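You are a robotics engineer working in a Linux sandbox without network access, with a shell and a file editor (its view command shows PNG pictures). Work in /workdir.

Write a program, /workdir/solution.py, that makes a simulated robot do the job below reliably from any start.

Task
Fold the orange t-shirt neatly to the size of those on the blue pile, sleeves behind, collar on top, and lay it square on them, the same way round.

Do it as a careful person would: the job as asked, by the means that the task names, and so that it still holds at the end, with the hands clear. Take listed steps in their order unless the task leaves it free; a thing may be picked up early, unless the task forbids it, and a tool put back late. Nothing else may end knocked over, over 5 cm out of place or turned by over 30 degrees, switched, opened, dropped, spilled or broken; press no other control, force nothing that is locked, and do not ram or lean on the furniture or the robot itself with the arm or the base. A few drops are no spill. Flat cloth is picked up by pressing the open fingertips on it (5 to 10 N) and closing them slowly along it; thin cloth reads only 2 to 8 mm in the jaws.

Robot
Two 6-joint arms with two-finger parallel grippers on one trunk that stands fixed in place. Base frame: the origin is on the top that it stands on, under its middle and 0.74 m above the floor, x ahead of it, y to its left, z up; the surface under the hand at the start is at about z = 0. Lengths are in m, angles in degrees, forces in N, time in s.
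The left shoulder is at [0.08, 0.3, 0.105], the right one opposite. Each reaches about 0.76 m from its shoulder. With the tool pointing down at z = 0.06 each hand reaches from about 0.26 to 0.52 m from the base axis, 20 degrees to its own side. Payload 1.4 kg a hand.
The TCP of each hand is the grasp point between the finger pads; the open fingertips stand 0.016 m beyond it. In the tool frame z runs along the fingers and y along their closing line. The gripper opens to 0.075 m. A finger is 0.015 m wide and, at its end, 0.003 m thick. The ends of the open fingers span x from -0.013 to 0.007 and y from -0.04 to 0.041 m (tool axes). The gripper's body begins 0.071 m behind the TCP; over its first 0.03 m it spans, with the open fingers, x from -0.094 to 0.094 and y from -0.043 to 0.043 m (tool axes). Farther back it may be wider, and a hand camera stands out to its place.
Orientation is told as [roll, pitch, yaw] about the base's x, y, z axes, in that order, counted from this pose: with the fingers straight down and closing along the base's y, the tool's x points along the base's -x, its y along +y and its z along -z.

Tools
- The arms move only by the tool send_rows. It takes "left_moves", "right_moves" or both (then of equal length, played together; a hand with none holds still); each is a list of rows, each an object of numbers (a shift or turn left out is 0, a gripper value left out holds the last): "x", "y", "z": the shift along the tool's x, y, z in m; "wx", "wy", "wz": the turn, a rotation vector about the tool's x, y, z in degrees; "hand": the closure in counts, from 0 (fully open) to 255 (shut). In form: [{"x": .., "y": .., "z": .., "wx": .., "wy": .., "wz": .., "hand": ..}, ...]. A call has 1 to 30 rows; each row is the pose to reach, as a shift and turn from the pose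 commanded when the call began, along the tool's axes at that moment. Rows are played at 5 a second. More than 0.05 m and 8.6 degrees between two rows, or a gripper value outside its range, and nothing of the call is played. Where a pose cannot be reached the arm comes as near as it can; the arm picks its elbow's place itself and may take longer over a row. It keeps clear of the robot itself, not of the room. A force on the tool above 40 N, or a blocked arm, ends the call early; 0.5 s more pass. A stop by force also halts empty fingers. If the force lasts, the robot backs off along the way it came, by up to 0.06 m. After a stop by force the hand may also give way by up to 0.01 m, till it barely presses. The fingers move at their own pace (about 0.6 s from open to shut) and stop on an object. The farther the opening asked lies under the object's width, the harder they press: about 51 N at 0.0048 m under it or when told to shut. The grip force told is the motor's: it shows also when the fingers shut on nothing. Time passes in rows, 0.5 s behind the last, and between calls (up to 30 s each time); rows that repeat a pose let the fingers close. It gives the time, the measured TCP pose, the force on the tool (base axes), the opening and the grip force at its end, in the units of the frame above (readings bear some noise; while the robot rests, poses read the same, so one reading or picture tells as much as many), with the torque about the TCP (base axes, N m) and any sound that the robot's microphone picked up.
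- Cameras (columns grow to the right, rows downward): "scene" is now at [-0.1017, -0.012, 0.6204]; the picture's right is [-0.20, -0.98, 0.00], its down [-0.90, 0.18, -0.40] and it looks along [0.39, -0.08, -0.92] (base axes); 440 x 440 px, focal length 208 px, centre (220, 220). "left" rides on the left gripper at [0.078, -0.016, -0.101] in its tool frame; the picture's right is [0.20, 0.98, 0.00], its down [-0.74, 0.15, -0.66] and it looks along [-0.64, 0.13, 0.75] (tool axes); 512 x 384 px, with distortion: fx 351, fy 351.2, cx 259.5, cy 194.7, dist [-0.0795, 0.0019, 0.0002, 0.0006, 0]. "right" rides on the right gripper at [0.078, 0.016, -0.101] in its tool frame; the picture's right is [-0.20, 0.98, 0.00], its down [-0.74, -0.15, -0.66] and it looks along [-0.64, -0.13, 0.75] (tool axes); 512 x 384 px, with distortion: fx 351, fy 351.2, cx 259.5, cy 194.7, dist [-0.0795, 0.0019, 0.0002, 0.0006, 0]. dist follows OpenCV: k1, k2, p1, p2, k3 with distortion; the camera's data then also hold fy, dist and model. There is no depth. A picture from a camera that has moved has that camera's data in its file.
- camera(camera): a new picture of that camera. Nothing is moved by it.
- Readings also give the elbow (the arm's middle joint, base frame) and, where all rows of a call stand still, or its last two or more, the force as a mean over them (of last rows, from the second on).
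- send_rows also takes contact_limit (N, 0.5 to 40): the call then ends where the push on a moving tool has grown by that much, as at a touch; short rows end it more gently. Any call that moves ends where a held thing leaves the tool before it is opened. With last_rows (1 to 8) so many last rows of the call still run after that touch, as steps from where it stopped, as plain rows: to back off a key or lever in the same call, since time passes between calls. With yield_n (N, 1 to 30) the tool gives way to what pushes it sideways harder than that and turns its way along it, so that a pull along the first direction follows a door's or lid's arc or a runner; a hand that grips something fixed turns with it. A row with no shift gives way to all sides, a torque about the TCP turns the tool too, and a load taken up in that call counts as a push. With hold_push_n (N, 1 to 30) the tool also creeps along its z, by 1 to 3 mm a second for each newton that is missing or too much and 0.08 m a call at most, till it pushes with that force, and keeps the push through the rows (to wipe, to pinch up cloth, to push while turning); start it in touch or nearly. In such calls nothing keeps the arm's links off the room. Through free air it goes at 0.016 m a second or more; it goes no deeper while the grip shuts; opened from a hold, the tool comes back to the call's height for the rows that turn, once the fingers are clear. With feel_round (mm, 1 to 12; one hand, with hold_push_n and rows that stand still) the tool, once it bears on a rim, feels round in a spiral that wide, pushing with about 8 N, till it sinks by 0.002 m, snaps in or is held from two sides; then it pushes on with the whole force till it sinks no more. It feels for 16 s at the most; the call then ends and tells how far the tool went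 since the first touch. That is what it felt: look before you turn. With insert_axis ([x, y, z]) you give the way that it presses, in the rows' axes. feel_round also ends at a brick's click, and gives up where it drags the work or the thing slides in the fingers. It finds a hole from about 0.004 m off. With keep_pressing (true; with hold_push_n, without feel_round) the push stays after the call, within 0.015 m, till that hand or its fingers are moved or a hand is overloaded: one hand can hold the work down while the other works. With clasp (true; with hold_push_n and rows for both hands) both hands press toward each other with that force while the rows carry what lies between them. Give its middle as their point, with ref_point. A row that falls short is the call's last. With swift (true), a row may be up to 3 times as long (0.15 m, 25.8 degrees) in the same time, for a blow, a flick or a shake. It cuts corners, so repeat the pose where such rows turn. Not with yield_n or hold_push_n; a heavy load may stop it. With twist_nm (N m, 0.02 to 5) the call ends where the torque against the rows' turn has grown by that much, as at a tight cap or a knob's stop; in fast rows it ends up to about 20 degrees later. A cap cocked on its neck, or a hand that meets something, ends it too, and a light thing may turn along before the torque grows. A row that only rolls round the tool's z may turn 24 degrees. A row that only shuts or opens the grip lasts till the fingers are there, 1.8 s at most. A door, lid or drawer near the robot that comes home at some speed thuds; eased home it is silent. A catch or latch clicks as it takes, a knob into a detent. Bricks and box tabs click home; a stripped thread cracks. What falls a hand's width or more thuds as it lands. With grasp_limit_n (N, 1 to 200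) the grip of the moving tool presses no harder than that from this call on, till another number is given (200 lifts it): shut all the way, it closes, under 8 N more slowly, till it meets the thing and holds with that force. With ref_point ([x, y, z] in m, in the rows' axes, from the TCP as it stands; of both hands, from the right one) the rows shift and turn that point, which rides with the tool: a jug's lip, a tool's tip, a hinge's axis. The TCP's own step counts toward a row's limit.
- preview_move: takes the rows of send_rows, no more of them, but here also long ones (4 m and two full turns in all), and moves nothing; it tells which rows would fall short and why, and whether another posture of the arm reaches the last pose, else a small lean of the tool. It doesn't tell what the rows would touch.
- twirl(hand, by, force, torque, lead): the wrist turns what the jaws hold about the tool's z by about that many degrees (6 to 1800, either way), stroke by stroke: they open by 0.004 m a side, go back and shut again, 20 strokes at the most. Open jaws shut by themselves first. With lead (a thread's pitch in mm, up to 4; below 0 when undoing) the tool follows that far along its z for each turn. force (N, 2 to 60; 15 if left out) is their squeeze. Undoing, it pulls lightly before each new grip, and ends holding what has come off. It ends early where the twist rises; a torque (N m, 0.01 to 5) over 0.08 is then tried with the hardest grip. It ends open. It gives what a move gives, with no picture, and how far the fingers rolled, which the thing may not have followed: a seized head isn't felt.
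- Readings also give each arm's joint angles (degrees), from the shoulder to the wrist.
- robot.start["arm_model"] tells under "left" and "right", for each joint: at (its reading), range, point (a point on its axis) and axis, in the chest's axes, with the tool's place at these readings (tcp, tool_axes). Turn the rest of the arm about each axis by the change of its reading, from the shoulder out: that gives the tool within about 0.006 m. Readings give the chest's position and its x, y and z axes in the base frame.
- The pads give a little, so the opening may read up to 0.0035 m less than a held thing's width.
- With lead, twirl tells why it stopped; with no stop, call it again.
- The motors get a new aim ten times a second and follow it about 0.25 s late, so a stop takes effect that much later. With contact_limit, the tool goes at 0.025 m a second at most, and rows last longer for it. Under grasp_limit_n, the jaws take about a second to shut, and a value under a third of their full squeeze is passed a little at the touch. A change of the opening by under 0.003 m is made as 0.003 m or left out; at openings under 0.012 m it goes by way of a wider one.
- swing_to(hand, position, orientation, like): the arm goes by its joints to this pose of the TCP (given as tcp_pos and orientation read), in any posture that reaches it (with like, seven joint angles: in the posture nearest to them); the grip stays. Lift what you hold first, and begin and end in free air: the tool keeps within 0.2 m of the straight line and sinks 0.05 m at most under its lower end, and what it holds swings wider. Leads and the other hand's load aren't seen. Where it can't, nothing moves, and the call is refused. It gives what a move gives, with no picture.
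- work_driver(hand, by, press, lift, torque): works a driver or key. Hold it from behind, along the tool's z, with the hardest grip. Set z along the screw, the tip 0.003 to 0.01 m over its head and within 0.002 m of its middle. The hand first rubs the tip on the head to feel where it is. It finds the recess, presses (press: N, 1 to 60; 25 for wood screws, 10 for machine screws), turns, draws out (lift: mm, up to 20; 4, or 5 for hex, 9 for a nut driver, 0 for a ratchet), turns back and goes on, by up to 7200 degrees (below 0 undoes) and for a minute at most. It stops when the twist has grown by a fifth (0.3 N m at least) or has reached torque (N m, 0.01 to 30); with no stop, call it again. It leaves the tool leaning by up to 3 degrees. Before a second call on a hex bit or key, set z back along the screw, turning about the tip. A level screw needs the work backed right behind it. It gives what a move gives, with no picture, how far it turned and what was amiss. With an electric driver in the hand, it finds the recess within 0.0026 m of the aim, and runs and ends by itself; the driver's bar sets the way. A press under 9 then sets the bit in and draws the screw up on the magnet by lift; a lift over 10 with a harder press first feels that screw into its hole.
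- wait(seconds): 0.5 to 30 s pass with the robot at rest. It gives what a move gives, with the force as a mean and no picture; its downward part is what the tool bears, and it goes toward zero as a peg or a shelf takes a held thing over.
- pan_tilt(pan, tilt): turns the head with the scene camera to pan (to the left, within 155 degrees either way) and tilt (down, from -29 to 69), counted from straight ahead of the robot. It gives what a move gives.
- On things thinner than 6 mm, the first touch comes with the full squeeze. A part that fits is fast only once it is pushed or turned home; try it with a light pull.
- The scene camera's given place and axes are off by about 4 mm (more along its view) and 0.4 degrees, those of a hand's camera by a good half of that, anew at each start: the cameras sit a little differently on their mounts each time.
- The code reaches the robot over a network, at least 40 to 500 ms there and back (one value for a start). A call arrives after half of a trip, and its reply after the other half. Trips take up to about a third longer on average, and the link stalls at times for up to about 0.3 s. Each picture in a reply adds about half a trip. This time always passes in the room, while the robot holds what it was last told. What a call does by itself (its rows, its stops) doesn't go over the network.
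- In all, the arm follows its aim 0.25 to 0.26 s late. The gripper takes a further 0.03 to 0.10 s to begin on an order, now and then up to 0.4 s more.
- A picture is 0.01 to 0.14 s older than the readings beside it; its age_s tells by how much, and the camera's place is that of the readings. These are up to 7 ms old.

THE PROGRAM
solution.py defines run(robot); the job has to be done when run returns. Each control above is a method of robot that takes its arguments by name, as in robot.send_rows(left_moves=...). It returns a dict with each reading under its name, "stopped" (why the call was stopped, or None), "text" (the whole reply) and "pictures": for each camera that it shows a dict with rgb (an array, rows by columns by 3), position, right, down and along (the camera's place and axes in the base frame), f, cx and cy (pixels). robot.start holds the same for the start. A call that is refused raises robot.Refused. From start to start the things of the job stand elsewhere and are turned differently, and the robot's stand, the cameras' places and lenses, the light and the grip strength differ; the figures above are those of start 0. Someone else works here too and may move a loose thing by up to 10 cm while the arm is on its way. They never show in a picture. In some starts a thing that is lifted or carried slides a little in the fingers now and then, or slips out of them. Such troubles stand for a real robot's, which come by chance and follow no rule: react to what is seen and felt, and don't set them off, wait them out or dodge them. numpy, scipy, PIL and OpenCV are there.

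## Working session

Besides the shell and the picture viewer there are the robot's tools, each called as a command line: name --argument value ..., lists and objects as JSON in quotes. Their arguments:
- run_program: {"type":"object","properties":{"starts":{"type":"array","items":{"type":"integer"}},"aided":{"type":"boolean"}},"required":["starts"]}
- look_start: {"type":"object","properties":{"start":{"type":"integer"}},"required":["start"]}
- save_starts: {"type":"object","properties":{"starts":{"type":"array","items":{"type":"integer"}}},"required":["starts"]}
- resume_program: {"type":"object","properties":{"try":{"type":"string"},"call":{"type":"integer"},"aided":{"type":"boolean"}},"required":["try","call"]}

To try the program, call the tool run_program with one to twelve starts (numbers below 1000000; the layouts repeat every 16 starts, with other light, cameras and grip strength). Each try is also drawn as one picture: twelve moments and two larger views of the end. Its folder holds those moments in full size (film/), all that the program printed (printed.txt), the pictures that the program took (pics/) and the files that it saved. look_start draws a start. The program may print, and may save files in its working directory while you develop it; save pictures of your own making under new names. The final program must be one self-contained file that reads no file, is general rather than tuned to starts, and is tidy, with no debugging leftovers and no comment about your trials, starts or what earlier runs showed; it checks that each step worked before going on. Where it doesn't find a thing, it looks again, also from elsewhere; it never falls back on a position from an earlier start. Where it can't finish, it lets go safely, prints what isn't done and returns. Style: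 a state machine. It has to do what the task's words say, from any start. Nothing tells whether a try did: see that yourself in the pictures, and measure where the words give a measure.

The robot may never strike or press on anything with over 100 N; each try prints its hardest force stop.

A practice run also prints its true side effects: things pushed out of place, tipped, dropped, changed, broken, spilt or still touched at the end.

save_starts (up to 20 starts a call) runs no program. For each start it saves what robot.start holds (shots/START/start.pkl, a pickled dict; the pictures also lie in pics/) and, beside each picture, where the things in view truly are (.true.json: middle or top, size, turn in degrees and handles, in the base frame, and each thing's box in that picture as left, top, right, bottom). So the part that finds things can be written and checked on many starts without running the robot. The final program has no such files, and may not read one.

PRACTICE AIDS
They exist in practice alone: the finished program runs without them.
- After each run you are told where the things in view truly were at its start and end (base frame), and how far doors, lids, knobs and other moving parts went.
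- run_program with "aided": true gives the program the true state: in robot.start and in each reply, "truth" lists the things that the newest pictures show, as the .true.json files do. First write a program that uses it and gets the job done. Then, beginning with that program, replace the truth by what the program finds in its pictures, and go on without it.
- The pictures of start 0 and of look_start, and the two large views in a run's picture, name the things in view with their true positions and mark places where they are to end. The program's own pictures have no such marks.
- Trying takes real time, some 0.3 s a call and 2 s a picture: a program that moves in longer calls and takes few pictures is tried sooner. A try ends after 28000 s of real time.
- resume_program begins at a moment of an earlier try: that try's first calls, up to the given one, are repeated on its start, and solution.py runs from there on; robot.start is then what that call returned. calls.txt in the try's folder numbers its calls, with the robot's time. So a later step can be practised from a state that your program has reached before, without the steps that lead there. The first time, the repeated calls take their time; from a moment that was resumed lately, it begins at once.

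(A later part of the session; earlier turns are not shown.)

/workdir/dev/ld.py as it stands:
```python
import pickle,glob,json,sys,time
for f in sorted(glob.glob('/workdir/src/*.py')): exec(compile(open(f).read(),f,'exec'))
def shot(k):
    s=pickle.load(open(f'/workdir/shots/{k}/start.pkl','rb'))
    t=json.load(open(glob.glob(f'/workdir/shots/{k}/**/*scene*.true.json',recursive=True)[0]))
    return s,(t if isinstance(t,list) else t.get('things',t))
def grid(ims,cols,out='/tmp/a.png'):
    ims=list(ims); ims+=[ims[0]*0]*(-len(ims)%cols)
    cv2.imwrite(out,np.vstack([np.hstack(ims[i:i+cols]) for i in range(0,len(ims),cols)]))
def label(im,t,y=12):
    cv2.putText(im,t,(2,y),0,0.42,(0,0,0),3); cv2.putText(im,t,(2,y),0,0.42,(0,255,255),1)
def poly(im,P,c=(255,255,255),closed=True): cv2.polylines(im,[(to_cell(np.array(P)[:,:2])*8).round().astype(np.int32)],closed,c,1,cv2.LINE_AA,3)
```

run_program --starts '[224,225,228,230,231,232,234,235,236,237,238,239]' --aided true

```text
start 224: the program ran to its end; ended at 681 s after 409 calls; force stops 0; side effects: none; picture: runs/108_start224/film.png
truly, at the start (base frame, m): orange t-shirt middle [0.203, -0.054, 0.028], its own corners (two of the hem, then the upper outer ends) [[0.143, -0.027, 0.002], [0.159, -0.118, 0.002], [0.186, -0.149, 0.001], [0.17, 0.034, 0.001]], the middle of its top edge [0.299, -0.088, 0.002], 20% lying open; folded blue t-shirt middle [0.266, 0.238, 0.031], turned -60.0 degrees; folded blue t-shirt middle [0.272, 0.243, 0.01], turned -62.0 degrees
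truly, at the end (base frame, m): orange t-shirt middle [0.304, -0.141, 0.007], its own corners (two of the hem, then the upper outer ends) [[0.464, 0.03, 0.002], [0.52, -0.255, 0.003], [0.3, -0.306, 0.007], [0.168, -0.033, 0.001]], the middle of its top edge [0.19, -0.173, 0.017], 78% lying open; folded blue t-shirt middle [0.266, 0.238, 0.031], turned -60.0 degrees; folded blue t-shirt middle [0.272, 0.243, 0.01], turned -62.0 degrees
CAP

start 225: the program ran to its end; ended at 272 s after 142 calls; force stops 0; side effects: none; picture: runs/108_start225/film.png
truly, at the start (base frame, m): orange t-shirt middle [0.357, 0.169, 0.028], its own corners (two of the hem, then the upper outer ends) [[0.418, 0.147, 0.002], [0.396, 0.236, 0.002], [0.367, 0.265, 0.001], [0.395, 0.084, 0.001]], the middle of its top edge [0.258, 0.197, 0.002], 20% lying open; folded blue t-shirt middle [0.404, -0.183, 0.031], turned 81.0 degrees; folded blue t-shirt middle [0.394, -0.181, 0.01], turned 78.0 degrees
truly, at the end (base frame, m): orange t-shirt middle [0.413, -0.175, 0.054], its own corners (two of the hem, then the upper outer ends) [[0.327, -0.21, 0.052], [0.332, -0.167, 0.052], [0.391, -0.199, 0.052], [0.405, -0.129, 0.057]], the middle of its top edge [0.297, -0.141, 0.044], 27% lying open; folded blue t-shirt middle [0.404, -0.183, 0.031], turned 81.0 degrees; folded blue t-shirt middle [0.394, -0.181, 0.01], turned 78.0 degrees
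The shirt is folded and lies square on the pile.

start 228: the program ran to its end; ended at 454 s after 221 calls; force stops 0; side effects: none; picture: runs/108_start228/film.png
truly, at the start (base frame, m): orange t-shirt middle [0.183, -0.14, 0.028], its own corners (two of the hem, then the upper outer ends) [[0.125, -0.11, 0.002], [0.136, -0.202, 0.002], [0.161, -0.234, 0.001], [0.156, -0.051, 0.001]], the middle of its top edge [0.277, -0.18, 0.002], 20% lying open; folded blue t-shirt middle [0.247, 0.321, 0.031], turned -88.0 degrees; folded blue t-shirt middle [0.257, 0.325, 0.01], turned -91.0 degrees
truly, at the end (base frame, m): orange t-shirt middle [0.228, 0.327, 0.056], its own corners (two of the hem, then the upper outer ends) [[0.301, 0.344, 0.052], [0.299, 0.308, 0.051], [0.24, 0.351, 0.063], [0.248, 0.35, 0.061]], the middle of its top edge [0.342, 0.315, 0.043], 28% lying open; folded blue t-shirt middle [0.247, 0.321, 0.031], turned -88.0 degrees; folded blue t-shirt middle [0.257, 0.325, 0.01], turned -91.0 degrees
The shirt is folded and lies square on the pile.

start 230: the program ran to its end; ended at 295 s after 163 calls; force stops 0; side effects: none; picture: runs/108_start230/film.png
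truly, at the start (base frame, m): orange t-shirt middle [0.305, 0.12, 0.028], its own corners (two of the hem, then the upper outer ends) [[0.37, 0.119, 0.002], [0.321, 0.196, 0.002], [0.284, 0.215, 0.001], [0.368, 0.052, 0.001]], the middle of its top edge [0.203, 0.116, 0.002], 20% lying open; folded blue t-shirt middle [0.347, -0.284, 0.031], turned 66.0 degrees; folded blue t-shirt middle [0.338, -0.289, 0.01], turned 64.0 degrees
truly, at the end (base frame, m): orange t-shirt middle [0.375, -0.296, 0.051], its own corners (two of the hem, then the upper outer ends) [[0.299, -0.292, 0.056], [0.344, -0.226, 0.051], [0.324, -0.264, 0.048], [0.367, -0.284, 0.047]], the middle of its top edge [0.265, -0.232, 0.043], 33% lying open; folded blue t-shirt middle [0.347, -0.284, 0.031], turned 66.0 degrees; folded blue t-shirt middle [0.338, -0.289, 0.01], turned 64.0 degrees
spread: a move ended early: stopped in row 21 (right hand): the held thing left the tool; the commanded pose is now the measured one
The shirt is folded and lies square on the pile.

start 231: the program ran to its end; ended at 226 s after 117 calls; force stops 0; side effects: none; picture: runs/108_start231/film.png
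truly, at the start (base frame, m): orange t-shirt middle [0.272, 0.077, 0.028], its own corners (two of the hem, then the upper outer ends) [[0.325, 0.038, 0.002], [0.328, 0.13, 0.002], [0.308, 0.166, 0.001], [0.285, -0.016, 0.001]], the middle of its top edge [0.185, 0.13, 0.002], 20% lying open; folded blue t-shirt middle [0.353, -0.303, 0.031], turned 95.0 degrees; folded blue t-shirt middle [0.341, -0.31, 0.01], turned 93.0 degrees
truly, at the end (base frame, m): orange t-shirt middle [0.367, -0.3, 0.054], its own corners (two of the hem, then the upper outer ends) [[0.278, -0.359, 0.052], [0.299, -0.296, 0.048], [0.331, -0.292, 0.047], [0.352, -0.311, 0.047]], the middle of its top edge [0.25, -0.306, 0.043], 31% lying open; folded blue t-shirt middle [0.353, -0.302, 0.031], turned 95.0 degrees; folded blue t-shirt middle [0.341, -0.31, 0.01], turned 93.0 degrees
The shirt is folded and lies square on the pile.

start 232: the program ran to its end; ended at 706 s after 373 calls; force stops 0; side effects: none; picture: runs/108_start232/film.png
truly, at the start (base frame, m): orange t-shirt middle [0.347, 0.228, 0.028], its own corners (two of the hem, then the upper outer ends) [[0.41, 0.211, 0.002], [0.381, 0.298, 0.002], [0.35, 0.325, 0.001], [0.392, 0.146, 0.001]], the middle of its top edge [0.247, 0.248, 0.002], 21% lying open; folded blue t-shirt middle [0.226, -0.108, 0.031], turned 109.0 degrees; folded blue t-shirt middle [0.218, -0.118, 0.01], turned 106.0 degrees
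truly, at the end (base frame, m): orange t-shirt middle [0.265, 0.175, 0.011], its own corners (two of the hem, then the upper outer ends) [[0.366, 0.207, 0.027], [0.223, 0.391, 0.017], [0.363, 0.202, 0.001], [0.354, 0.066, 0.034]], the middle of its top edge [0.354, 0.116, 0.009], 44% lying open; folded blue t-shirt middle [0.224, -0.108, 0.031], turned 110.0 degrees; folded blue t-shirt middle [0.217, -0.118, 0.01], turned 106.0 degrees
spread: a move ended early: stopped in row 7 (right hand): the held thing left the tool; the commanded pose is now the measured one
CAP

start 234: the program ran to its end; ended at 319 s after 176 calls; force stops 1, the hardest at 40 N; side effects: none; picture: runs/108_start234/film.png
truly, at the start (base frame, m): orange t-shirt middle [0.249, 0.245, 0.028], its own corners (two of the hem, then the upper outer ends) [[0.307, 0.215, 0.002], [0.296, 0.306, 0.002], [0.272, 0.339, 0.001], [0.276, 0.156, 0.001]], the middle of its top edge [0.155, 0.285, 0.002], 20% lying open; folded blue t-shirt middle [0.309, -0.168, 0.031], turned 87.0 degrees; folded blue t-shirt middle [0.299, -0.168, 0.01], turned 84.0 degrees
truly, at the end (base frame, m): orange t-shirt middle [0.315, -0.171, 0.055], its own corners (two of the hem, then the upper outer ends) [[0.211, -0.205, 0.048], [0.213, -0.176, 0.051], [0.293, -0.15, 0.05], [0.315, -0.183, 0.047]], the middle of its top edge [0.205, -0.138, 0.054], 30% lying open; folded blue t-shirt middle [0.31, -0.168, 0.031], turned 87.0 degrees; folded blue t-shirt middle [0.299, -0.168, 0.01], turned 84.0 degrees
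The shirt is folded and lies square on the pile.

start 235: the program ran to its end; ended at 773 s after 454 calls; force stops 0; side effects: none; picture: runs/108_start235/film.png
truly, at the start (base frame, m): orange t-shirt middle [0.16, 0.06, 0.028], its own corners (two of the hem, then the upper outer ends) [[0.184, 0.121, 0.002], [0.094, 0.101, 0.002], [0.064, 0.074, 0.001], [0.246, 0.096, 0.001]], the middle of its top edge [0.13, -0.037, 0.002], 21% lying open; folded blue t-shirt middle [0.587, 0.073, 0.031], turned 165.0 degrees; folded blue t-shirt middle [0.587, 0.064, 0.01], turned 162.0 degrees
truly, at the end (base frame, m): orange t-shirt middle [0.631, 0.096, 0.049], its own corners (two of the hem, then the upper outer ends) [[0.694, 0.043, 0.024], [0.596, 0.055, 0.054], [0.627, 0.032, 0.046], [0.708, 0.043, 0.028]], the middle of its top edge [0.616, -0.04, 0.043], 35% lying open; folded blue t-shirt middle [0.594, 0.073, 0.031], turned 167.0 degrees
CAP

start 236: the program ran to its end; ended at 266 s after 145 calls; force stops 1, the hardest at 40 N; side effects: none; picture: runs/108_start236/film.png
truly, at the start (base frame, m): orange t-shirt middle [0.205, -0.067, 0.028], its own corners (two of the hem, then the upper outer ends) [[0.141, -0.052, 0.002], [0.174, -0.138, 0.002], [0.205, -0.164, 0.001], [0.157, 0.013, 0.001]], the middle of its top edge [0.306, -0.084, 0.002], 20% lying open; folded blue t-shirt middle [0.261, 0.311, 0.031], turned -95.0 degrees; folded blue t-shirt middle [0.271, 0.31, 0.01], turned -97.0 degrees
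truly, at the end (base frame, m): orange t-shirt middle [0.247, 0.315, 0.054], its own corners (two of the hem, then the upper outer ends) [[0.306, 0.317, 0.05], [0.318, 0.262, 0.051], [0.307, 0.338, 0.06], [0.276, 0.316, 0.049]], the middle of its top edge [0.367, 0.309, 0.043], 31% lying open; folded blue t-shirt middle [0.261, 0.311, 0.031], turned -95.0 degrees
fold_across: a move ended early: stopped in row 2 (left hand): the force on the tool passed its limit at 40 N (the readings are from after the stop); the commanded pose is now the measured one
The shirt is folded and lies square on the pile.

start 237: the program ran to its end; ended at 755 s after 369 calls; force stops 0; side effects: none; picture: runs/108_start237/film.png
truly, at the start (base frame, m): orange t-shirt middle [0.205, 0.106, 0.028], its own corners (two of the hem, then the upper outer ends) [[0.27, 0.109, 0.002], [0.215, 0.183, 0.002], [0.178, 0.199, 0.001], [0.273, 0.042, 0.001]], the middle of its top edge [0.103, 0.094, 0.002], 20% lying open; folded blue t-shirt middle [0.277, -0.289, 0.031], turned 109.0 degrees; folded blue t-shirt middle [0.268, -0.299, 0.01], turned 106.0 degrees
truly, at the end (base frame, m): orange t-shirt middle [0.303, -0.294, 0.05], its own corners (two of the hem, then the upper outer ends) [[0.264, -0.408, 0.028], [0.2, -0.276, 0.048], [0.231, -0.321, 0.054], [0.272, -0.394, 0.047]], the middle of its top edge [0.201, -0.338, 0.043], 33% lying open; folded blue t-shirt middle [0.277, -0.289, 0.031], turned 109.0 degrees; folded blue t-shirt middle [0.268, -0.299, 0.01], turned 106.0 degrees
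turn_over: the cloth cannot be laid where there is room for it
CAP

start 238: the program ran to its end; ended at 216 s after 107 calls; force stops 0; side effects: none; picture: runs/108_start238/film.png
truly, at the start (base frame, m): orange t-shirt middle [0.212, -0.058, 0.028], its own corners (two of the hem, then the upper outer ends) [[0.147, -0.048, 0.002], [0.186, -0.131, 0.002], [0.22, -0.154, 0.001], [0.158, 0.018, 0.001]], the middle of its top edge [0.313, -0.066, 0.002], 20% lying open; folded blue t-shirt middle [0.263, 0.251, 0.031], turned -84.0 degrees; folded blue t-shirt middle [0.275, 0.26, 0.01], turned -86.0 degrees
truly, at the end (base frame, m): orange t-shirt middle [0.242, 0.255, 0.054], its own corners (two of the hem, then the upper outer ends) [[0.312, 0.292, 0.05], [0.306, 0.248, 0.054], [0.288, 0.295, 0.062], [0.266, 0.329, 0.05]], the middle of its top edge [0.362, 0.259, 0.043], 29% lying open; folded blue t-shirt middle [0.263, 0.251, 0.031], turned -84.0 degrees; folded blue t-shirt middle [0.275, 0.26, 0.01], turned -86.0 degrees
The shirt is folded and lies square on the pile.

start 239: the program ran to its end; ended at 707 s after 347 calls; force stops 0; side effects: none; picture: runs/108_start239/film.png
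truly, at the start (base frame, m): orange t-shirt middle [0.281, 0.118, 0.028], its own corners (two of the hem, then the upper outer ends) [[0.341, 0.092, 0.002], [0.326, 0.182, 0.002], [0.299, 0.213, 0.001], [0.313, 0.031, 0.001]], the middle of its top edge [0.185, 0.153, 0.002], 21% lying open; folded blue t-shirt middle [0.286, -0.184, 0.031], turned 89.0 degrees; folded blue t-shirt middle [0.276, -0.186, 0.01], turned 87.0 degrees
truly, at the end (base frame, m): orange t-shirt middle [0.278, 0.152, 0.005], its own corners (two of the hem, then the upper outer ends) [[0.191, 0.397, 0.005], [0.43, 0.34, 0.002], [0.459, 0.029, 0.001], [0.267, 0.052, 0.005]], the middle of its top edge [0.224, -0.038, 0.002], 81% lying open; folded blue t-shirt middle [0.286, -0.184, 0.031], turned 89.0 degrees; folded blue t-shirt middle [0.276, -0.186, 0.01], turned 87.0 degrees
CAP
```

```bash
cd /workdir; cat dev/tl.sh; dev/tl.sh 108 2>&1 | cut -c1-900
```

```text
#!/bin/bash
# tl.sh RUN [starts]: timelines
r=$1; shift; for d in runs/${r}_start*; do s=${d##*start}; if [ $# -gt 0 ] && [[ ! " $* " =~ " $s " ]]; then continue; fi
echo "== $s (L$((s%16))): $(ls $d/t*.jpg | sed 's/.*\/t[0-9]*_//; s/.jpg//; s/turn//; s/spre_/s/' | tr '\n' ' ')"
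grep "FOLD1\|STRIP\|PACKET\|COLLAR\|SEEN\|TROUBLE\|EXC\|SHIFT SH" $d/log.txt | cut -c1-150 | sed 's/^/   /'; done
== 224 (L0): s0.28D 32_0.76U 54_0.96U 32_0.76U 23_0.84U 12_0.98U fold_1.01U second_0.77 12_0.77D 10_0.65U 23_0.55D 23_0.70U 12_0.73U 12_0.60U s0.63U s0.57D 03_0.80U 12_0.76D fold_0.88U second_0.49 s0.49D 12_0.81U 12_0.61U 03_0.72U 12_0.73D 03_0.57U s0.55D s0.49D 10_0.79U 
   #115 t200 FOLD1 fit 0.77 edge [0.108 0.061] sleeve -0.222 0.093 hem -0.148 0.419
   #281 t470 FOLD1 fit 0.49 edge [0.165 0.158] sleeve -0.104 0.154 hem -0.026 0.432
== 225 (L1): s0.30D s0.62D 23_0.75D 21_1.38D 30_1.22D fold_0.97U second_0.84 strip crossed packet packet packet 
   #100 t187 FOLD1 fit 0.84 edge [0.088 0.101] sleeve -0.236 0.129 hem -0.159 0.432
   #110 t203 STRIP [0.294 0.199] -120.0 0.424 x 0.172 fill 0.99 over 0.010
   #126 t230 PACKET 0.226 x 0.181 fill 0.98 over 0.011 print True miss 0.487 off [-0.205  0.253] turn -112
   #126 t230 COLLAR 0.018
   #131 t246 PACKET 0.224 x 0.181 fill 0.98 over 0.008 print True miss 0.291 off [-0.208  0.221] turn -29
   #131 t246 COLLAR 0.013
   #139 t267 SEEN [-0.003  0.004] -1
   #142 t272 PACKET 0.236 x 0.176 fill 0.98 over 0.007 print True miss 0.018 off [0.001 0.01 ] turn 1
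   #142 t272 COLLAR 0.003
== 228 (L4): s0.32D s0.46D s0.71U s0.56D 12_0.74U fold_0.85U second_0.71 12_0.71D fold_0.81U second_0.60 s0.60D 54_0.71U s0.51U fold_1.24U second_0.88 strip crossed packet packet packet 
   #88 t189 FOLD1 fit 0.71 edge [0.063 0.074] sleeve -0.231 0.138 hem -0.156 0.416
   #120 t245 FOLD1 fit 0.60 edge [0.077 0.097] sleeve -0.199 0.169 hem -0.159 0.426
   #178 t355 FOLD1 fit 0.88 edge [0.072 0.079] sleeve -0.240 0.126 hem -0.159 0.422
   #188 t372 STRIP [ 0.291 -0.079] 108.0 0.420 x 0.172 fill 1.00 over 0.011
   #204 t402 PACKET 0.222 x 0.191 fill 0.98 over 0.009 print True miss 0.511 off [-0.034  0.344] turn -70
   #204 t402 COLLAR 0.014
   #209 t422 PACKET 0.222 x 0.187 fill 0.98 over 0.008 print True miss 0.304 off [-0.167  0.264] turn -18
   #209 t422 COLLAR 0.012
   #218 t448 SEEN [0. 0.] -2
   #221 t454 PACKET 0.211 x 0.201 fill 0.98 over 0.011 print True miss 0.013 off [ 0.002 -0.004] turn -1
   #221 t454 COLLAR 0.007
== 230 (L6): s0.30D s0.42D s0.50D s0.59U 10_0.79D 23_1.17D 30_1.24U fold_1.10U second_0.87 strip crossed packet packet packet 
   #13 t45 TROUBLE a move ended early: stopped in row 21 (right hand): the held thing left the tool; the commanded pose is now the measured one
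   #117 t209 FOLD1 fit 0.87 edge [0.08  0.088] sleeve -0.245 0.112 hem -0.161 0.424
   #127 t223 STRIP [0.299 0.123] -111.0 0.418 x 0.178 fill 0.99 over 0.010
   #142 t245 PACKET 0.240 x 0.179 fill 0.99 over 0.009 print True miss 0.477 off [-0.194  0.279] turn -81
   #142 t245 COLLAR 0.008
   #147 t263 PACKET 0.237 x 0.178 fill 0.99 over 0.012 print True miss 0.338 off [-0.181  0.269] turn -27
   #147 t263 COLLAR 0.002
   #155 t283 SEEN [0.002 0.011] -6
   #157 t286 SEEN [0.005 0.007] -5
   #159 t289 SEEN [0.006 0.006] -3
   #163 t295 PACKET 0.233 x 0.199 fill 0.97 over 0.016 print True miss 0.017 off [0.009 0.005] turn -4
   #163 t295 COLLAR 0.001
== 231 (L7): s0.29D 01_0.69D 30_1.00U fold_0.97U second_0.80 strip crossed packet packet packet 
   #76 t141 FOLD1 fit 0.80 edge [0.083 0.097] sleeve -0.247 0.107 hem -0.158 0.421
   #86 t156 STRIP [0.303 0.075] -101.0 0.426 x 0.182 fill 0.99 over 0.012
   #101 t181 PACKET 0.229 x 0.182 fill 0.99 over 0.008 print True miss 0.557 off [-0.026  0.328] turn -105
   #101 t181 COLLAR 0.009
   #106 t203 PACKET 0.232 x 0.185 fill 0.99 over 0.010 print True miss 0.372 off [-0.09   0.308] turn -26
   #106 t203 COLLAR 0.003
   #114 t221 SEEN [0. 0.] 0
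   #117 t226 PACKET 0.229 x 0.201 fill 0.97 over 0.011 print True miss 0.008 off [ 0.003 -0.001] turn 0
   #117 t226 COLLAR 0.005
== 232 (L8): s0.29D s0.36D 45_0.73D 23_0.91D 21_1.26D 30_1.12D fold_0.89U second_0.88 30_0.88D fold_0.95U second_0.78 strip crossed packet packet packet packet s0.35D s0.40D s0.70D 01_0.68D s0.79U 21_0.74D 30_0.89D fold_0.93U second_0.81 strip crossed packet packet packet s0.36U s0.34D 
   #16 t42 TROUBLE a move ended early: stopped in row 7 (right hand): the held thing left the tool; the commanded pose is now the measured one
   #114 t208 FOLD1 fit 0.88 edge [0.088 0.123] sleeve -0.241 0.122 hem -0.161 0.426
   #148 t263 FOLD1 fit 0.78 edge [0.084 0.099] sleeve -0.237 0.123 hem -0.164 0.425
   #158 t280 STRIP [0.337 0.243] -101.0 0.427 x 0.183 fill 0.99 over 0.011
   #173 t303 PACKET 0.223 x 0.192 fill 0.99 over 0.012 print True miss 0.477 off [0.182 0.238] turn -122
   #173 t303 COLLAR 0.011
   #178 t319 PACKET 0.216 x 0.193 fill 0.98 over 0.007 print True miss 0.389 off [0.165 0.247] turn -61
   #178 t319 COLLAR 0.003
   #183 t340 PACKET 0.217 x 0.190 fill 0.97 over 0.006 print True miss 0.272 off [0.148 0.22 ] turn -24
   #183 t340 COLLAR 0.004
   #192 t362 SEEN [0.007 0.011] 3
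   #194 t365 SEEN [0.01  0.002] 0
   #197 t370 PACKET 0.209 x 0.216 fill 0.95 over 0.007 print True miss 0.021 off [0.007 0.005] turn -2
   #197 t370 COLLAR 0.003
   #305 t564 FOLD1 fit 0.81 edge [0.086 0.095] sleeve -0.243 0.108 hem -0.160 0.433
   #315 t582 STRIP [0.347 0.245] -102.0 0.432 x 0.183 fill 0.99 over 0.009
   #334 t614 PACKET 0.221 x 0.191 fill 0.97 over 0.016 print True miss 0.540 off [0.242 0.302] turn -121
   #334 t614 COLLAR 0.002
   #339 t633 PACKET 0.209 x 0.194 fill 0.98 over 0.015 print True miss 0.351 off [0.199 0.229] turn -54
   #339 t633 COLLAR 0.002
   #348 t656 SEEN [0.002 0.001] 0
   #351 t661 PACKET 0.207 x 0.230 fill 0.95 over 0.011 print True miss 0.029 off [-0.004  0.007] turn 1
   #351 t661 COLLAR 0.005
== 234 (L10): s0.29D 01_0.69D s0.61U 45_0.75D 23_0.91D 21_1.39D 30_1.20D fold_0.86U second_0.84 strip crossed packet packet packet 
   #130 t232 FOLD1 fit 0.84 edge [0.083 0.094] sleeve -0.245 0.120 hem -0.160 0.429
   #140 t246 STRIP [0.273 0.182] -102.0 0.430 x 0.176 fill 0.99 over 0.008
   #160 t280 PACKET 0.216 x 0.193 fill 0.97 over 0.012 print True miss 0.480 off [-0.08   0.266] turn -98
   #160 t280 COLLAR 0.020
   #165 t294 PACKET 0.212 x 0.189 fill 0.98 over 0.014 print True miss 0.336 off [-0.108  0.264] turn -32
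   #165 t294 COLLAR 0.012
   #173 t314 SEEN [0.004 0.005] -3
   #176 t319 PACKET 0.219 x 0.202 fill 0.96 over 0.012 print True miss 0.015 off [-0.007  0.006] turn -1
   #176 t319 COLLAR 0.005
== 235 (L11): s0.32D s0.60D 21_0.82U 23_1.09D 12_1.08U fold_1.09U second_0.71 s0.71D 54_0.70U 23_0.92D 12_0.89U fold_1.29U second_0.86 strip crossed packet packet packet s0.33D s0.39D s0.47D s0.60U s0.52D s0.66U 23_0.68D s0.50U s0.61D s0.53D 03_0.81D 12_1.22D fold_0.98U second_0.89 strip crossed packet packet packet 
   #101 t178 FOLD1 fit 0.71 edge [0.079 0.089] sleeve -0.241 0.103 hem -0.161 0.427
   #177 t292 FOLD1 fit 0.86 edge [0.094 0.08 ] sleeve -0.247 0.110 hem -0.158 0.429
   #187 t308 STRIP [ 0.303 -0.067] 118.0 0.427 x 0.173 fill 0.99 over 0.012
   #203 t338 PACKET 0.235 x 0.176 fill 0.98 over 0.010 print True miss 0.367 off [-0.208  0.242] turn 49
   #203 t338 COLLAR 0.006
   #208 t349 PACKET 0.234 x 0.175 fill 0.99 over 0.008 print True miss 0.313 off [-0.257  0.187] turn 29
   #208 t349 COLLAR 0.007
   #217 t372 SEEN [0.013 0.036] -14
   #219 t376 SEEN [0.025 0.024] -13
   #221 t380 SEEN [0.007 0.024] -13
   #225 t388 PACKET 0.200 x 0.168 fill 0.70 over 0.015 print False miss 0.035 off [ 0.02  -0.024] turn 0
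   #225 t388 COLLAR 0.039
   #408 t687 FOLD1 fit 0.89 edge [0.099 0.098] sleeve -0.242 0.114 hem -0.155 0.433
   #421 t708 STRIP [ 0.296 -0.063] 118.0 0.426 x 0.186 fill 0.99 over 0.011
   #437 t735 PACKET 0.237 x 0.185 fill 0.95 over 0.009 print True miss 0.383 off [-0.196  0.271] turn 45
   #437 t735 COLLAR 0.007
   #442 t747 PACKET 0.238 x 0.185 fill 0.97 over 0.010 print True miss 0.326 off [-0.267  0.21 ] turn 31
   #442 t747 COLLAR 0.005
   #451 t767 SEEN [ 0.004 -0.004] -2
   #454 t772 PACKET 0.255 x 0.207 fill 0.91 over 0.013 print True miss 0.053 off [ 0.012 -0.037] turn -3
   #454 t772 COLLAR 0.020
== 236 (L12): s0.30D s0.34D 23_0.80D 12_1.05U fold_1.14U second_0.82 strip strip crossed packet packet packet 
   #84 t154 FOLD1 fit 0.82 edge [0.079 0.082] sleeve -0.243 0.111 hem -0.162 0.421
   #94 t170 STRIP [ 0.282 -0.084] 100.0 0.422 x 0.179 fill 0.99 over 0.010
   #104 t182 TROUBLE a move ended early: stopped in row 2 (left hand): the force on the tool passed its limit at 40 N (the readings are from after the st
   #110 t189 STRIP [ 0.28 -0.08] 99.0 0.415 x 0.180 fill 0.99 over 0.013
   #126 t216 PACKET 0.231 x 0.182 fill 0.98 over 0.009 print True miss 0.537 off [-0.067  0.353] turn -76
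   #126 t216 COLLAR 0.000
   #131 t234 PACKET 0.229 x 0.179 fill 0.99 over 0.009 print True miss 0.294 off [-0.166  0.257] turn -15
   #131 t234 COLLAR 0.006
   #142 t261 SEEN [-0.003  0.001] 1
   #145 t266 PACKET 0.224 x 0.197 fill 0.98 over 0.012 print True miss 0.007 off [-0.004  0.002] turn 0
   #145 t266 COLLAR 0.019
== 237 (L13): s0.31D s0.67D s0.59D s0.49D 23_0.64U 32_0.62D 10_0.73U 23_0.58D s0.62U s0.50U 30_1.32D fold_0.90U second_0.83 strip crossed packet packet packet s0.36U s0.43U s0.56U 03_1.19D 23_1.17D 30_1.01U fold_0.94U second_0.80 strip crossed packet packet packet 
   #87 t183 TROUBLE the cloth cannot be laid where there is room for it
   #179 t360 FOLD1 fit 0.83 edge [0.087 0.096] sleeve -0.243 0.108 hem -0.168 0.438
   #189 t378 STRIP [0.253 0.154] -104.0 0.430 x 0.181 fill 0.99 over 0.010
   #205 t405 PACKET 0.230 x 0.182 fill 0.99 over 0.009 print True miss 0.605 off [0.065 0.365] turn -127
   #205 t405 COLLAR 0.004
   #210 t424 PACKET 0.228 x 0.180 fill 0.98 over 0.006 print True miss 0.501 off [0.067 0.351] turn -60
   #210 t424 COLLAR 0.001
   #219 t452 SEEN [ 0.016 -0.008] -6
   #221 t455 SEEN [0.019 0.002] -2
   #223 t459 SEEN [0.019 0.002] -2
   #227 t466 PACKET 0.229 x 0.210 fill 0.95 over 0.012 print True miss 0.030 off [ 0.02  -0.002] turn 5
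   #227 t466 COLLAR 0.024
   #322 t650 FOLD1 fit 0.80 edge [0.094 0.08 ] sleeve -0.255 0.102 hem -0.163 0.422
   #332 t668 STRIP [0.249 0.154] -104.0 0.430 x 0.178 fill 0.99 over 0.012
   #347 t694 PACKET 0.229 x 0.182 fill 0.99 over 0.007 print True miss 0.599 off [0.071 0.359] turn -124
   #347 t694 COLLAR 0.011
   #352 t713 PACKET 0.229 x 0.181 fill 0.99 over 0.009 print True miss 0.460 off [0.082 0.343] turn -47
   #352 t713 COLLAR 0.002
   #361 t740 SEEN [ 0.01  -0.004] -5
   #363 t744 SEEN [0.014 0.   ] -1
   #365 t747 SEEN [0.015 0.002] -1
   #369 t754 PACKET 0.228 x 0.207 fill 0.96 over 0.012 print True miss 0.028 off [ 0.017 -0.002] turn 6
   #369 t754 COLLAR 0.019
== 238 (L14): s0.29D 32_0.63U 12_1.32U fold_1.19U second_0.75 strip crossed packet packet packet 
   #66 t128 FOLD1 fit 0.75 edge [0.082 0.079] sleeve -0.246 0.099 hem -0.160 0.428
   #76 t144 STRIP [ 0.267 -0.125] 104.0 0.430 x 0.172 fill 0.99 over 0.012
   #91 t169 PACKET 0.233 x 0.169 fill 0.98 over 0.010 print True miss 0.533 off [0.04  0.335] turn -82
   #91 t169 COLLAR 0.000
   #96 t192 PACKET 0.229 x 0.171 fill 0.99 over 0.009 print True miss 0.287 off [-0.169  0.24 ] turn -18
   #96 t192 COLLAR 0.006
   #104 t211 SEEN [0.002 0.003] -1
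   #107 t216 PACKET 0.227 x 0.185 fill 0.98 over 0.009 print True miss 0.010 off [0.002 0.001] turn -4
   #107 t216 COLLAR 0.002
== 239 (L15): s0.29D s0.65D s0.58D 21_1.13D 30_1.25D fold_0.91U second_0.87 strip crossed packet packet packet s0.35D s0.43D s0.46D 21_1.11D 30_0.91D 21_0.80U 30_0.86D 21_0.71U s0.72D s0.56D s0.56D 21_0.94D 30_0.88D 21_0.75U 
   #93 t203 FOLD1 fit 0.87 edge [0.086 0.089] sleeve -0.242 0.115 hem -0.155 0.425
   #103 t221 STRIP [0.281 0.199] -103.0 0.426 x 0.184 fill 1.00 over 0.011
   #119 t251 PACKET 0.217 x 0.190 fill 0.99 over 0.012 print True miss 0.497 off [-0.029  0.275] turn -104
   #119 t251 COLLAR 0.003
   #124 t270 PACKET 0.218 x 0.184 fill 0.99 over 0.008 print True miss 0.367 off [-0.063  0.278] turn -38
   #124 t270 COLLAR 0.005
   #133 t296 SEEN [-0.001 -0.003] 2
   #136 t301 PACKET 0.216 x 0.200 fill 0.97 over 0.012 print True miss 0.020 off [-0.008 -0.004] turn 3
   #136 t301 COLLAR 0.035
```

```bash
cd /workdir; for d in runs/108_start*; do echo "== $d"; grep -h "PACKET\|SEEN\|TRUE\|CARRY\|TROUBLE" $d/log.txt | sed -E 's/tilts.*//; s/cost.*//; s/ pile .*//' | cut -c1-150; done
```

```text
== runs/108_start224
== runs/108_start225
#126 t230 PACKET 0.226 x 0.181 fill 0.98 over 0.011 print True miss 0.487 off [-0.205  0.253] turn -112
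#126 t230 CARRY left [0.24 0.08] -40.0 z [0.1   0.22  0.005 0.15 ] 
#131 t246 PACKET 0.224 x 0.181 fill 0.98 over 0.008 print True miss 0.291 off [-0.208  0.221] turn -29
#131 t246 CARRY 0 [0.226 0.071] -38.0 z [0.1   0.22  0.005 0.15 ] 
#139 t267 SEEN [-0.003  0.004] -1
#139 t267 TRUE mid [-0.015  0.006] turn 0 size 0.171 x 0.167 neck [-0.112  0.025] top 0.109
#142 t272 PACKET 0.236 x 0.176 fill 0.98 over 0.007 print True miss 0.018 off [0.001 0.01 ] turn 1
== runs/108_start228
#204 t402 PACKET 0.222 x 0.191 fill 0.98 over 0.009 print True miss 0.511 off [-0.034  0.344] turn -70
#204 t402 CARRY left [0.42 0.06] 161.0 z [0.1   0.22  0.005 0.15 ] 
#209 t422 PACKET 0.222 x 0.187 fill 0.98 over 0.008 print True miss 0.304 off [-0.167  0.264] turn -18
#209 t422 CARRY 0 [0.41  0.058] 163.0 z [0.1   0.22  0.005 0.15 ] 
#218 t448 SEEN [0. 0.] -2
#218 t448 TRUE mid [ 0.006 -0.004] turn -4 size 0.188 x 0.182 neck [-0.095  0.009] top 0.085
#221 t454 PACKET 0.211 x 0.201 fill 0.98 over 0.011 print True miss 0.013 off [ 0.002 -0.004] turn -1
== runs/108_start230
#13 t45 TROUBLE a move ended early: stopped in row 21 (right hand): the held thing left the tool; the commanded pose is now the measured one
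#142 t245 PACKET 0.240 x 0.179 fill 0.99 over 0.009 print True miss 0.477 off [-0.194  0.279] turn -81
#142 t245 CARRY left [0.28 0.04] -45.0 z [0.1   0.22  0.005 0.15 ] 
#147 t263 PACKET 0.237 x 0.178 fill 0.99 over 0.012 print True miss 0.338 off [-0.181  0.269] turn -27
#147 t263 CARRY 0 [0.287 0.042] -52.0 z [0.1   0.22  0.005 0.15 ] 
#155 t283 SEEN [0.002 0.011] -6
#155 t283 TRUE mid [-0.005  0.015] turn -7 size 0.179 x 0.198 neck [-0.109  0.028] top 0.099
#157 t286 SEEN [0.005 0.007] -5
#157 t286 TRUE mid [0.    0.011] turn -9 size 0.183 x 0.194 neck [-0.102  0.022] top 0.1
#159 t289 SEEN [0.006 0.006] -3
#159 t289 TRUE mid [0.003 0.008] turn -8 size 0.182 x 0.195 neck [-0.099  0.017] top 0.098
#163 t295 PACKET 0.233 x 0.199 fill 0.97 over 0.016 print True miss 0.017 off [0.009 0.005] turn -4
== runs/108_start231
#101 t181 PACKET 0.229 x 0.182 fill 0.99 over 0.008 print True miss 0.557 off [-0.026  0.328] turn -105
#101 t181 CARRY left [0.22 0.  ] -26.0 z [0.15 0.19 0.03 0.11] 
#106 t203 PACKET 0.232 x 0.185 fill 0.99 over 0.010 print True miss 0.372 off [-0.09   0.308] turn -26
#106 t203 CARRY 0 [0.237 0.006] -22.0 z [0.15 0.19 0.03 0.11] 
#114 t221 SEEN [0. 0.] 0
#114 t221 TRUE mid [0.003 0.012] turn 3 size 0.189 x 0.174 neck [-0.103  0.005] top 0.098
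#117 t226 PACKET 0.229 x 0.201 fill 0.97 over 0.011 print True miss 0.008 off [ 0.003 -0.001] turn 0
== runs/108_start232
#16 t42 TROUBLE a move ended early: stopped in row 7 (right hand): the held thing left the tool; the commanded pose is now the measured one
#173 t303 PACKET 0.223 x 0.192 fill 0.99 over 0.012 print True miss 0.477 off [0.182 0.238] turn -122
#173 t303 CARRY left [0.28 0.18] -21.0 z [0.245 0.19  0.005 0.02 ] 
#178 t319 PACKET 0.216 x 0.193 fill 0.98 over 0.007 print True miss 0.389 off [0.165 0.247] turn -61
#178 t319 CARRY left [0.28 0.14] -1.0 z [0.245 0.19  0.005 0.02 ] 
#183 t340 PACKET 0.217 x 0.190 fill 0.97 over 0.006 print True miss 0.272 off [0.148 0.22 ] turn -24
#183 t340 CARRY 0 [0.29  0.147] -5.0 z [0.245 0.19  0.005 0.02 ] 
#192 t362 SEEN [0.007 0.011] 3
#192 t362 TRUE mid [0.001 0.006] turn 3 size 0.177 x 0.183 neck [-0.099  0.027] top 0.084
#194 t365 SEEN [0.01  0.002] 0
#194 t365 TRUE mid [0.003 0.001] turn -1 size 0.175 x 0.187 neck [-0.092  0.023] top 0.083
#197 t370 PACKET 0.209 x 0.216 fill 0.95 over 0.007 print True miss 0.021 off [0.007 0.005] turn -2
#334 t614 PACKET 0.221 x 0.191 fill 0.97 over 0.016 print True miss 0.540 off [0.242 0.302] turn -121
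#334 t614 CARRY left [0.32 0.16] -21.0 z [0.245 0.19  0.005 0.02 ] 
#339 t633 PACKET 0.209 x 0.194 fill 0.98 over 0.015 print True miss 0.351 off [0.199 0.229] turn -54
#339 t633 CARRY 0 [0.335 0.172] -35.0 z [0.245 0.19  0.005 0.02 ] 
#348 t656 SEEN [0.002 0.001] 0
#348 t656 TRUE mid [-0.004  0.011] turn 4 size 0.156 x 0.203 neck [-0.099  0.012] top 0.084
#351 t661 PACKET 0.207 x 0.230 fill 0.95 over 0.011 print True miss 0.029 off [-0.004  0.007] turn 1
== runs/108_start234
#160 t280 PACKET 0.216 x 0.193 fill 0.97 over 0.012 print True miss 0.480 off [-0.08   0.266] turn -98
#160 t280 CARRY left [0.2 0.1] -33.0 z [0.1   0.22  0.005 0.15 ] 
#165 t294 PACKET 0.212 x 0.189 fill 0.98 over 0.014 print True miss 0.336 off [-0.108  0.264] turn -32
#165 t294 CARRY 0 [0.213 0.099] -35.0 z [0.1   0.22  0.005 0.15 ] 
#173 t314 SEEN [0.004 0.005] -3
#173 t314 TRUE mid [-0.008  0.001] turn -1 size 0.159 x 0.207 neck [-0.106  0.024] top 0.092
#176 t319 PACKET 0.219 x 0.202 fill 0.96 over 0.012 print True miss 0.015 off [-0.007  0.006] turn -1
== runs/108_start235
#203 t338 PACKET 0.235 x 0.176 fill 0.98 over 0.010 print True miss 0.367 off [-0.208  0.242] turn 49
#203 t338 CARRY right [ 0.34 -0.14] 102.0 z [0.1   0.22  0.005 0.15 ] 
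#208 t349 PACKET 0.234 x 0.175 fill 0.99 over 0.008 print True miss 0.313 off [-0.257  0.187] turn 29
#208 t349 CARRY 0 [ 0.339 -0.124] 102.0 z [0.1   0.22  0.005 0.15 ] 
#217 t372 SEEN [0.013 0.036] -14
#217 t372 TRUE mid [ 0.01  -0.001] turn -11 size 0.176 x 0.182 neck [-0.092  0.034] top 0.098
#219 t376 SEEN [0.025 0.024] -13
#219 t376 TRUE mid [ 0.008 -0.007] turn -6 size 0.153 x 0.207 neck [-0.085  0.011] top 0.103
#221 t380 SEEN [0.007 0.024] -13
#221 t380 TRUE mid [ 0.021 -0.043] turn -15 size 0.164 x 0.193 neck [-0.082 -0.018] top 0.105
#225 t388 PACKET 0.200 x 0.168 fill 0.70 over 0.015 print False miss 0.035 off [ 0.02  -0.024] turn 0
#437 t735 PACKET 0.237 x 0.185 fill 0.95 over 0.009 print True miss 0.383 off [-0.196  0.271] turn 45
#437 t735 CARRY right [ 0.34 -0.16] 107.0 z [0.1   0.22  0.005 0.15 ] 
#442 t747 PACKET 0.238 x 0.185 fill 0.97 over 0.010 print True miss 0.326 off [-0.267  0.21 ] turn 31
#442 t747 CARRY 0 [ 0.337 -0.146] 107.0 z [0.1   0.22  0.005 0.15 ] 
#451 t767 SEEN [ 0.004 -0.004] -2
#451 t767 TRUE mid [ 0.001 -0.021] turn 4 size 0.189 x 0.183 neck [-0.105 -0.047] top 0.119
#454 t772 PACKET 0.255 x 0.207 fill 0.91 over 0.013 print True miss 0.053 off [ 0.012 -0.037] turn -3
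== runs/108_start236
#104 t182 TROUBLE a move ended early: stopped in row 2 (left hand): the force on the tool passed its limit at 40 N (the readings are from after the st
#126 t216 PACKET 0.231 x 0.182 fill 0.98 over 0.009 print True miss 0.537 off [-0.067  0.353] turn -76
#126 t216 CARRY left [0.4  0.04] 154.0 z [0.1   0.22  0.005 0.15 ] 
#131 t234 PACKET 0.229 x 0.179 fill 0.99 over 0.009 print True miss 0.294 off [-0.166  0.257] turn -15
#131 t234 CARRY 0 [0.387 0.034] 160.0 z [0.1   0.22  0.005 0.15 ] 
#142 t261 SEEN [-0.003  0.001] 1
#142 t261 TRUE mid [-0.    -0.005] turn 2 size 0.191 x 0.192 neck [-0.106 -0.007] top 0.093
#145 t266 PACKET 0.224 x 0.197 fill 0.98 over 0.012 print True miss 0.007 off [-0.004  0.002] turn 0
== runs/108_start237
#87 t183 TROUBLE the cloth cannot be laid where there is room for it
#205 t405 PACKET 0.230 x 0.182 fill 0.99 over 0.009 print True miss 0.605 off [0.065 0.365] turn -127
#205 t405 CARRY left [0.22 0.06] -23.0 z [0.245 0.19  0.005 0.02 ] 
#210 t424 PACKET 0.228 x 0.180 fill 0.98 over 0.006 print True miss 0.501 off [0.067 0.351] turn -60
#210 t424 CARRY 0 [0.231 0.066] -43.0 z [0.245 0.19  0.005 0.02 ] 
#219 t452 SEEN [ 0.016 -0.008] -6
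#219 t452 TRUE mid [ 0.014 -0.017] turn -2 size 0.170 x 0.201 neck [-0.096 -0.015] top 0.085
#221 t455 SEEN [0.019 0.002] -2
#221 t455 TRUE mid [ 0.022 -0.011] turn -1 size 0.175 x 0.195 neck [-0.091 -0.013] top 0.084
#223 t459 SEEN [0.019 0.002] -2
#223 t459 TRUE mid [ 0.023 -0.012] turn -0 size 0.175 x 0.194 neck [-0.091 -0.014] top 0.084
#227 t466 PACKET 0.229 x 0.210 fill 0.95 over 0.012 print True miss 0.030 off [ 0.02  -0.002] turn 5
#347 t694 PACKET 0.229 x 0.182 fill 0.99 over 0.007 print True miss 0.599 off [0.071 0.359] turn -124
#347 t694 CARRY left [0.24 0.06] -23.0 z [0.245 0.19  0.005 0.02 ] 
#352 t713 PACKET 0.229 x 0.181 fill 0.99 over 0.009 print True miss 0.460 off [0.082 0.343] turn -47
#352 t713 CARRY 0 [0.247 0.063] -30.0 z [0.245 0.19  0.005 0.02 ] 
#361 t740 SEEN [ 0.01  -0.004] -5
#361 t740 TRUE mid [ 0.019 -0.02 ] turn 7 size 0.159 x 0.217 neck [-0.091 -0.019] top 0.088
#363 t744 SEEN [0.014 0.   ] -1
#363 t744 TRUE mid [ 0.023 -0.016] turn 10 size 0.159 x 0.215 neck [-0.088 -0.022] top 0.086
#365 t747 SEEN [0.015 0.002] -1
#365 t747 TRUE mid [ 0.022 -0.016] turn 10 size 0.157 x 0.217 neck [-0.088 -0.022] top 0.086
#369 t754 PACKET 0.228 x 0.207 fill 0.96 over 0.012 print True miss 0.028 off [ 0.017 -0.002] turn 6
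== runs/108_start238
#91 t169 PACKET 0.233 x 0.169 fill 0.98 over 0.010 print True miss 0.533 off [0.04  0.335] turn -82
#91 t169 CARRY left [0.46 0.04] 166.0 z [0.1   0.22  0.005 0.15 ] 
#96 t192 PACKET 0.229 x 0.171 fill 0.99 over 0.009 print True miss 0.287 off [-0.169  0.24 ] turn -18
#96 t192 CARRY 0 [0.449 0.032] 168.0 z [0.1   0.22  0.005 0.15 ] 
#104 t211 SEEN [0.002 0.003] -1
#104 t211 TRUE mid [ 0.001 -0.003] turn -6 size 0.185 x 0.174 neck [-0.099  0.002] top 0.083
#107 t216 PACKET 0.227 x 0.185 fill 0.98 over 0.009 print True miss 0.010 off [0.002 0.001] turn -4
== runs/108_start239
#119 t251 PACKET 0.217 x 0.190 fill 0.99 over 0.012 print True miss 0.497 off [-0.029  0.275] turn -104
#119 t251 CARRY left [0.22 0.1 ] -41.0 z [0.17  0.19  0.025 0.08 ] 
#124 t270 PACKET 0.218 x 0.184 fill 0.99 over 0.008 print True miss 0.367 off [-0.063  0.278] turn -38
#124 t270 CARRY 0 [0.22  0.093] -39.0 z [0.17  0.19  0.025 0.08 ] 
#133 t296 SEEN [-0.001 -0.003] 2
#133 t296 TRUE mid [-0.011 -0.   ] turn 8 size 0.186 x 0.163 neck [-0.11  -0.026] top 0.086
#136 t301 PACKET 0.216 x 0.200 fill 0.97 over 0.012 print True miss 0.020 off [-0.008 -0.004] turn 3
```

```bash
cd /workdir; cat dev/onp.py; python3 dev/onp.py 108 300 b
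```

```text
# onp.py RUN size [starts]: the packet before the carry, each SEEN picture and the result on the pile (pile's collar down)
exec(open('/workdir/dev/ld.py').read()); import re,os
run,S,mode=sys.argv[1],int(sys.argv[2]),sys.argv[3]; ims=[]
ds=[d for r in run.split(',') for d in sorted(glob.glob(f'/workdir/runs/{r}_*'),key=lambda d:int(d.split('start')[1])) if len(sys.argv)<5 or d.split('start')[1] in sys.argv[4:]]
def crop(d,n,ctr,ax,z,P=None,txt=''):
    c=pickle.load(open(d+'/cam%03d.pkl'%n,'rb')); p=c['pic']; t=[x for x in c['truth'] or [] if 'orange' in x['name']]; R=0.165
    if ctr is None: m=orange_patch(top_view(p,z)); ctr=MAP_XY[m].mean(0); ax=enclosing_oblong(MAP_XY[m][::3],np.array(t[0]['neck'])[:2]-ctr).axis
    g=np.linspace(-R,R,S); XY=ctr+g[:,None,None]*ax+g[None,:,None]*left_of(ax)
    px=project(p,np.dstack([XY,np.full((S,S),z)]))-0.5; im=cv2.remap(np.ascontiguousarray(p['rgb'][...,::-1]),px.astype(np.float32),None,cv2.INTER_LANCZOS4)
    im=np.clip(im*(225/np.percentile(im[...,2],85)),0,255).astype(np.uint8); f=lambda q:tuple(int(v) for v in (np.array([left_of(ax),ax])@(np.array(q[:2])-ctr)+R)/(2*R)*S)
    if P is not None: cv2.polylines(im,[np.array([f(q) for q in P.corners()])],True,(255,255,255),1)
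    if t:
        for q,col in zip(t[0]['own_corners']+[t[0]['neck']],[(0,255,0)]*2+[(255,255,0)]*2+[(255,0,255)]): cv2.circle(im,f(q),2,col,-1)
    label(im,'s%s #%d %s'%(d.split('start')[1],n,txt)+(' t%.0f'%(1000*t[0]['top_z']) if t else '')); return im
for d in ds:
    L=open(d+'/log.txt').read().split('\n'); P=None; last=None; seen=[]
    for l in L:
        m=re.search(r' pile \[\s*(\S+)\s+(\S+?)\s*\] (\S+) (\S+) (\S+)',l)
        if m and 'TRUE' not in l: v=[float(x) for x in m.groups()]; P=Oblong(v[:2],direction(np.radians(v[2])),v[3],v[4])
        if ' SEEN ' in l: seen.append(int(l[1:].split()[0]))
        if ' PACKET ' in l:
            n=int(l[1:].split()[0]); miss=float(l.split('miss ')[1].split()[0])
            if miss<0.15:
                row=[crop(d,last,None,None,0.014)] if 'b' in mode and last else []
                if 's' in mode: row+=[crop(d,k,P.centre,P.axis,0.056,P,'seen') for k in seen]
                row+=[crop(d,n,P.centre,P.axis,0.056,P,'m%.0f'%(1000*miss))]
                if 's' in mode: row=row+[0*row[0]]*(5-len(row))
                ims+=row; seen=[]
            last=n
grid(ims,min(len(ims),5 if 's' in mode else 1780//S))
```

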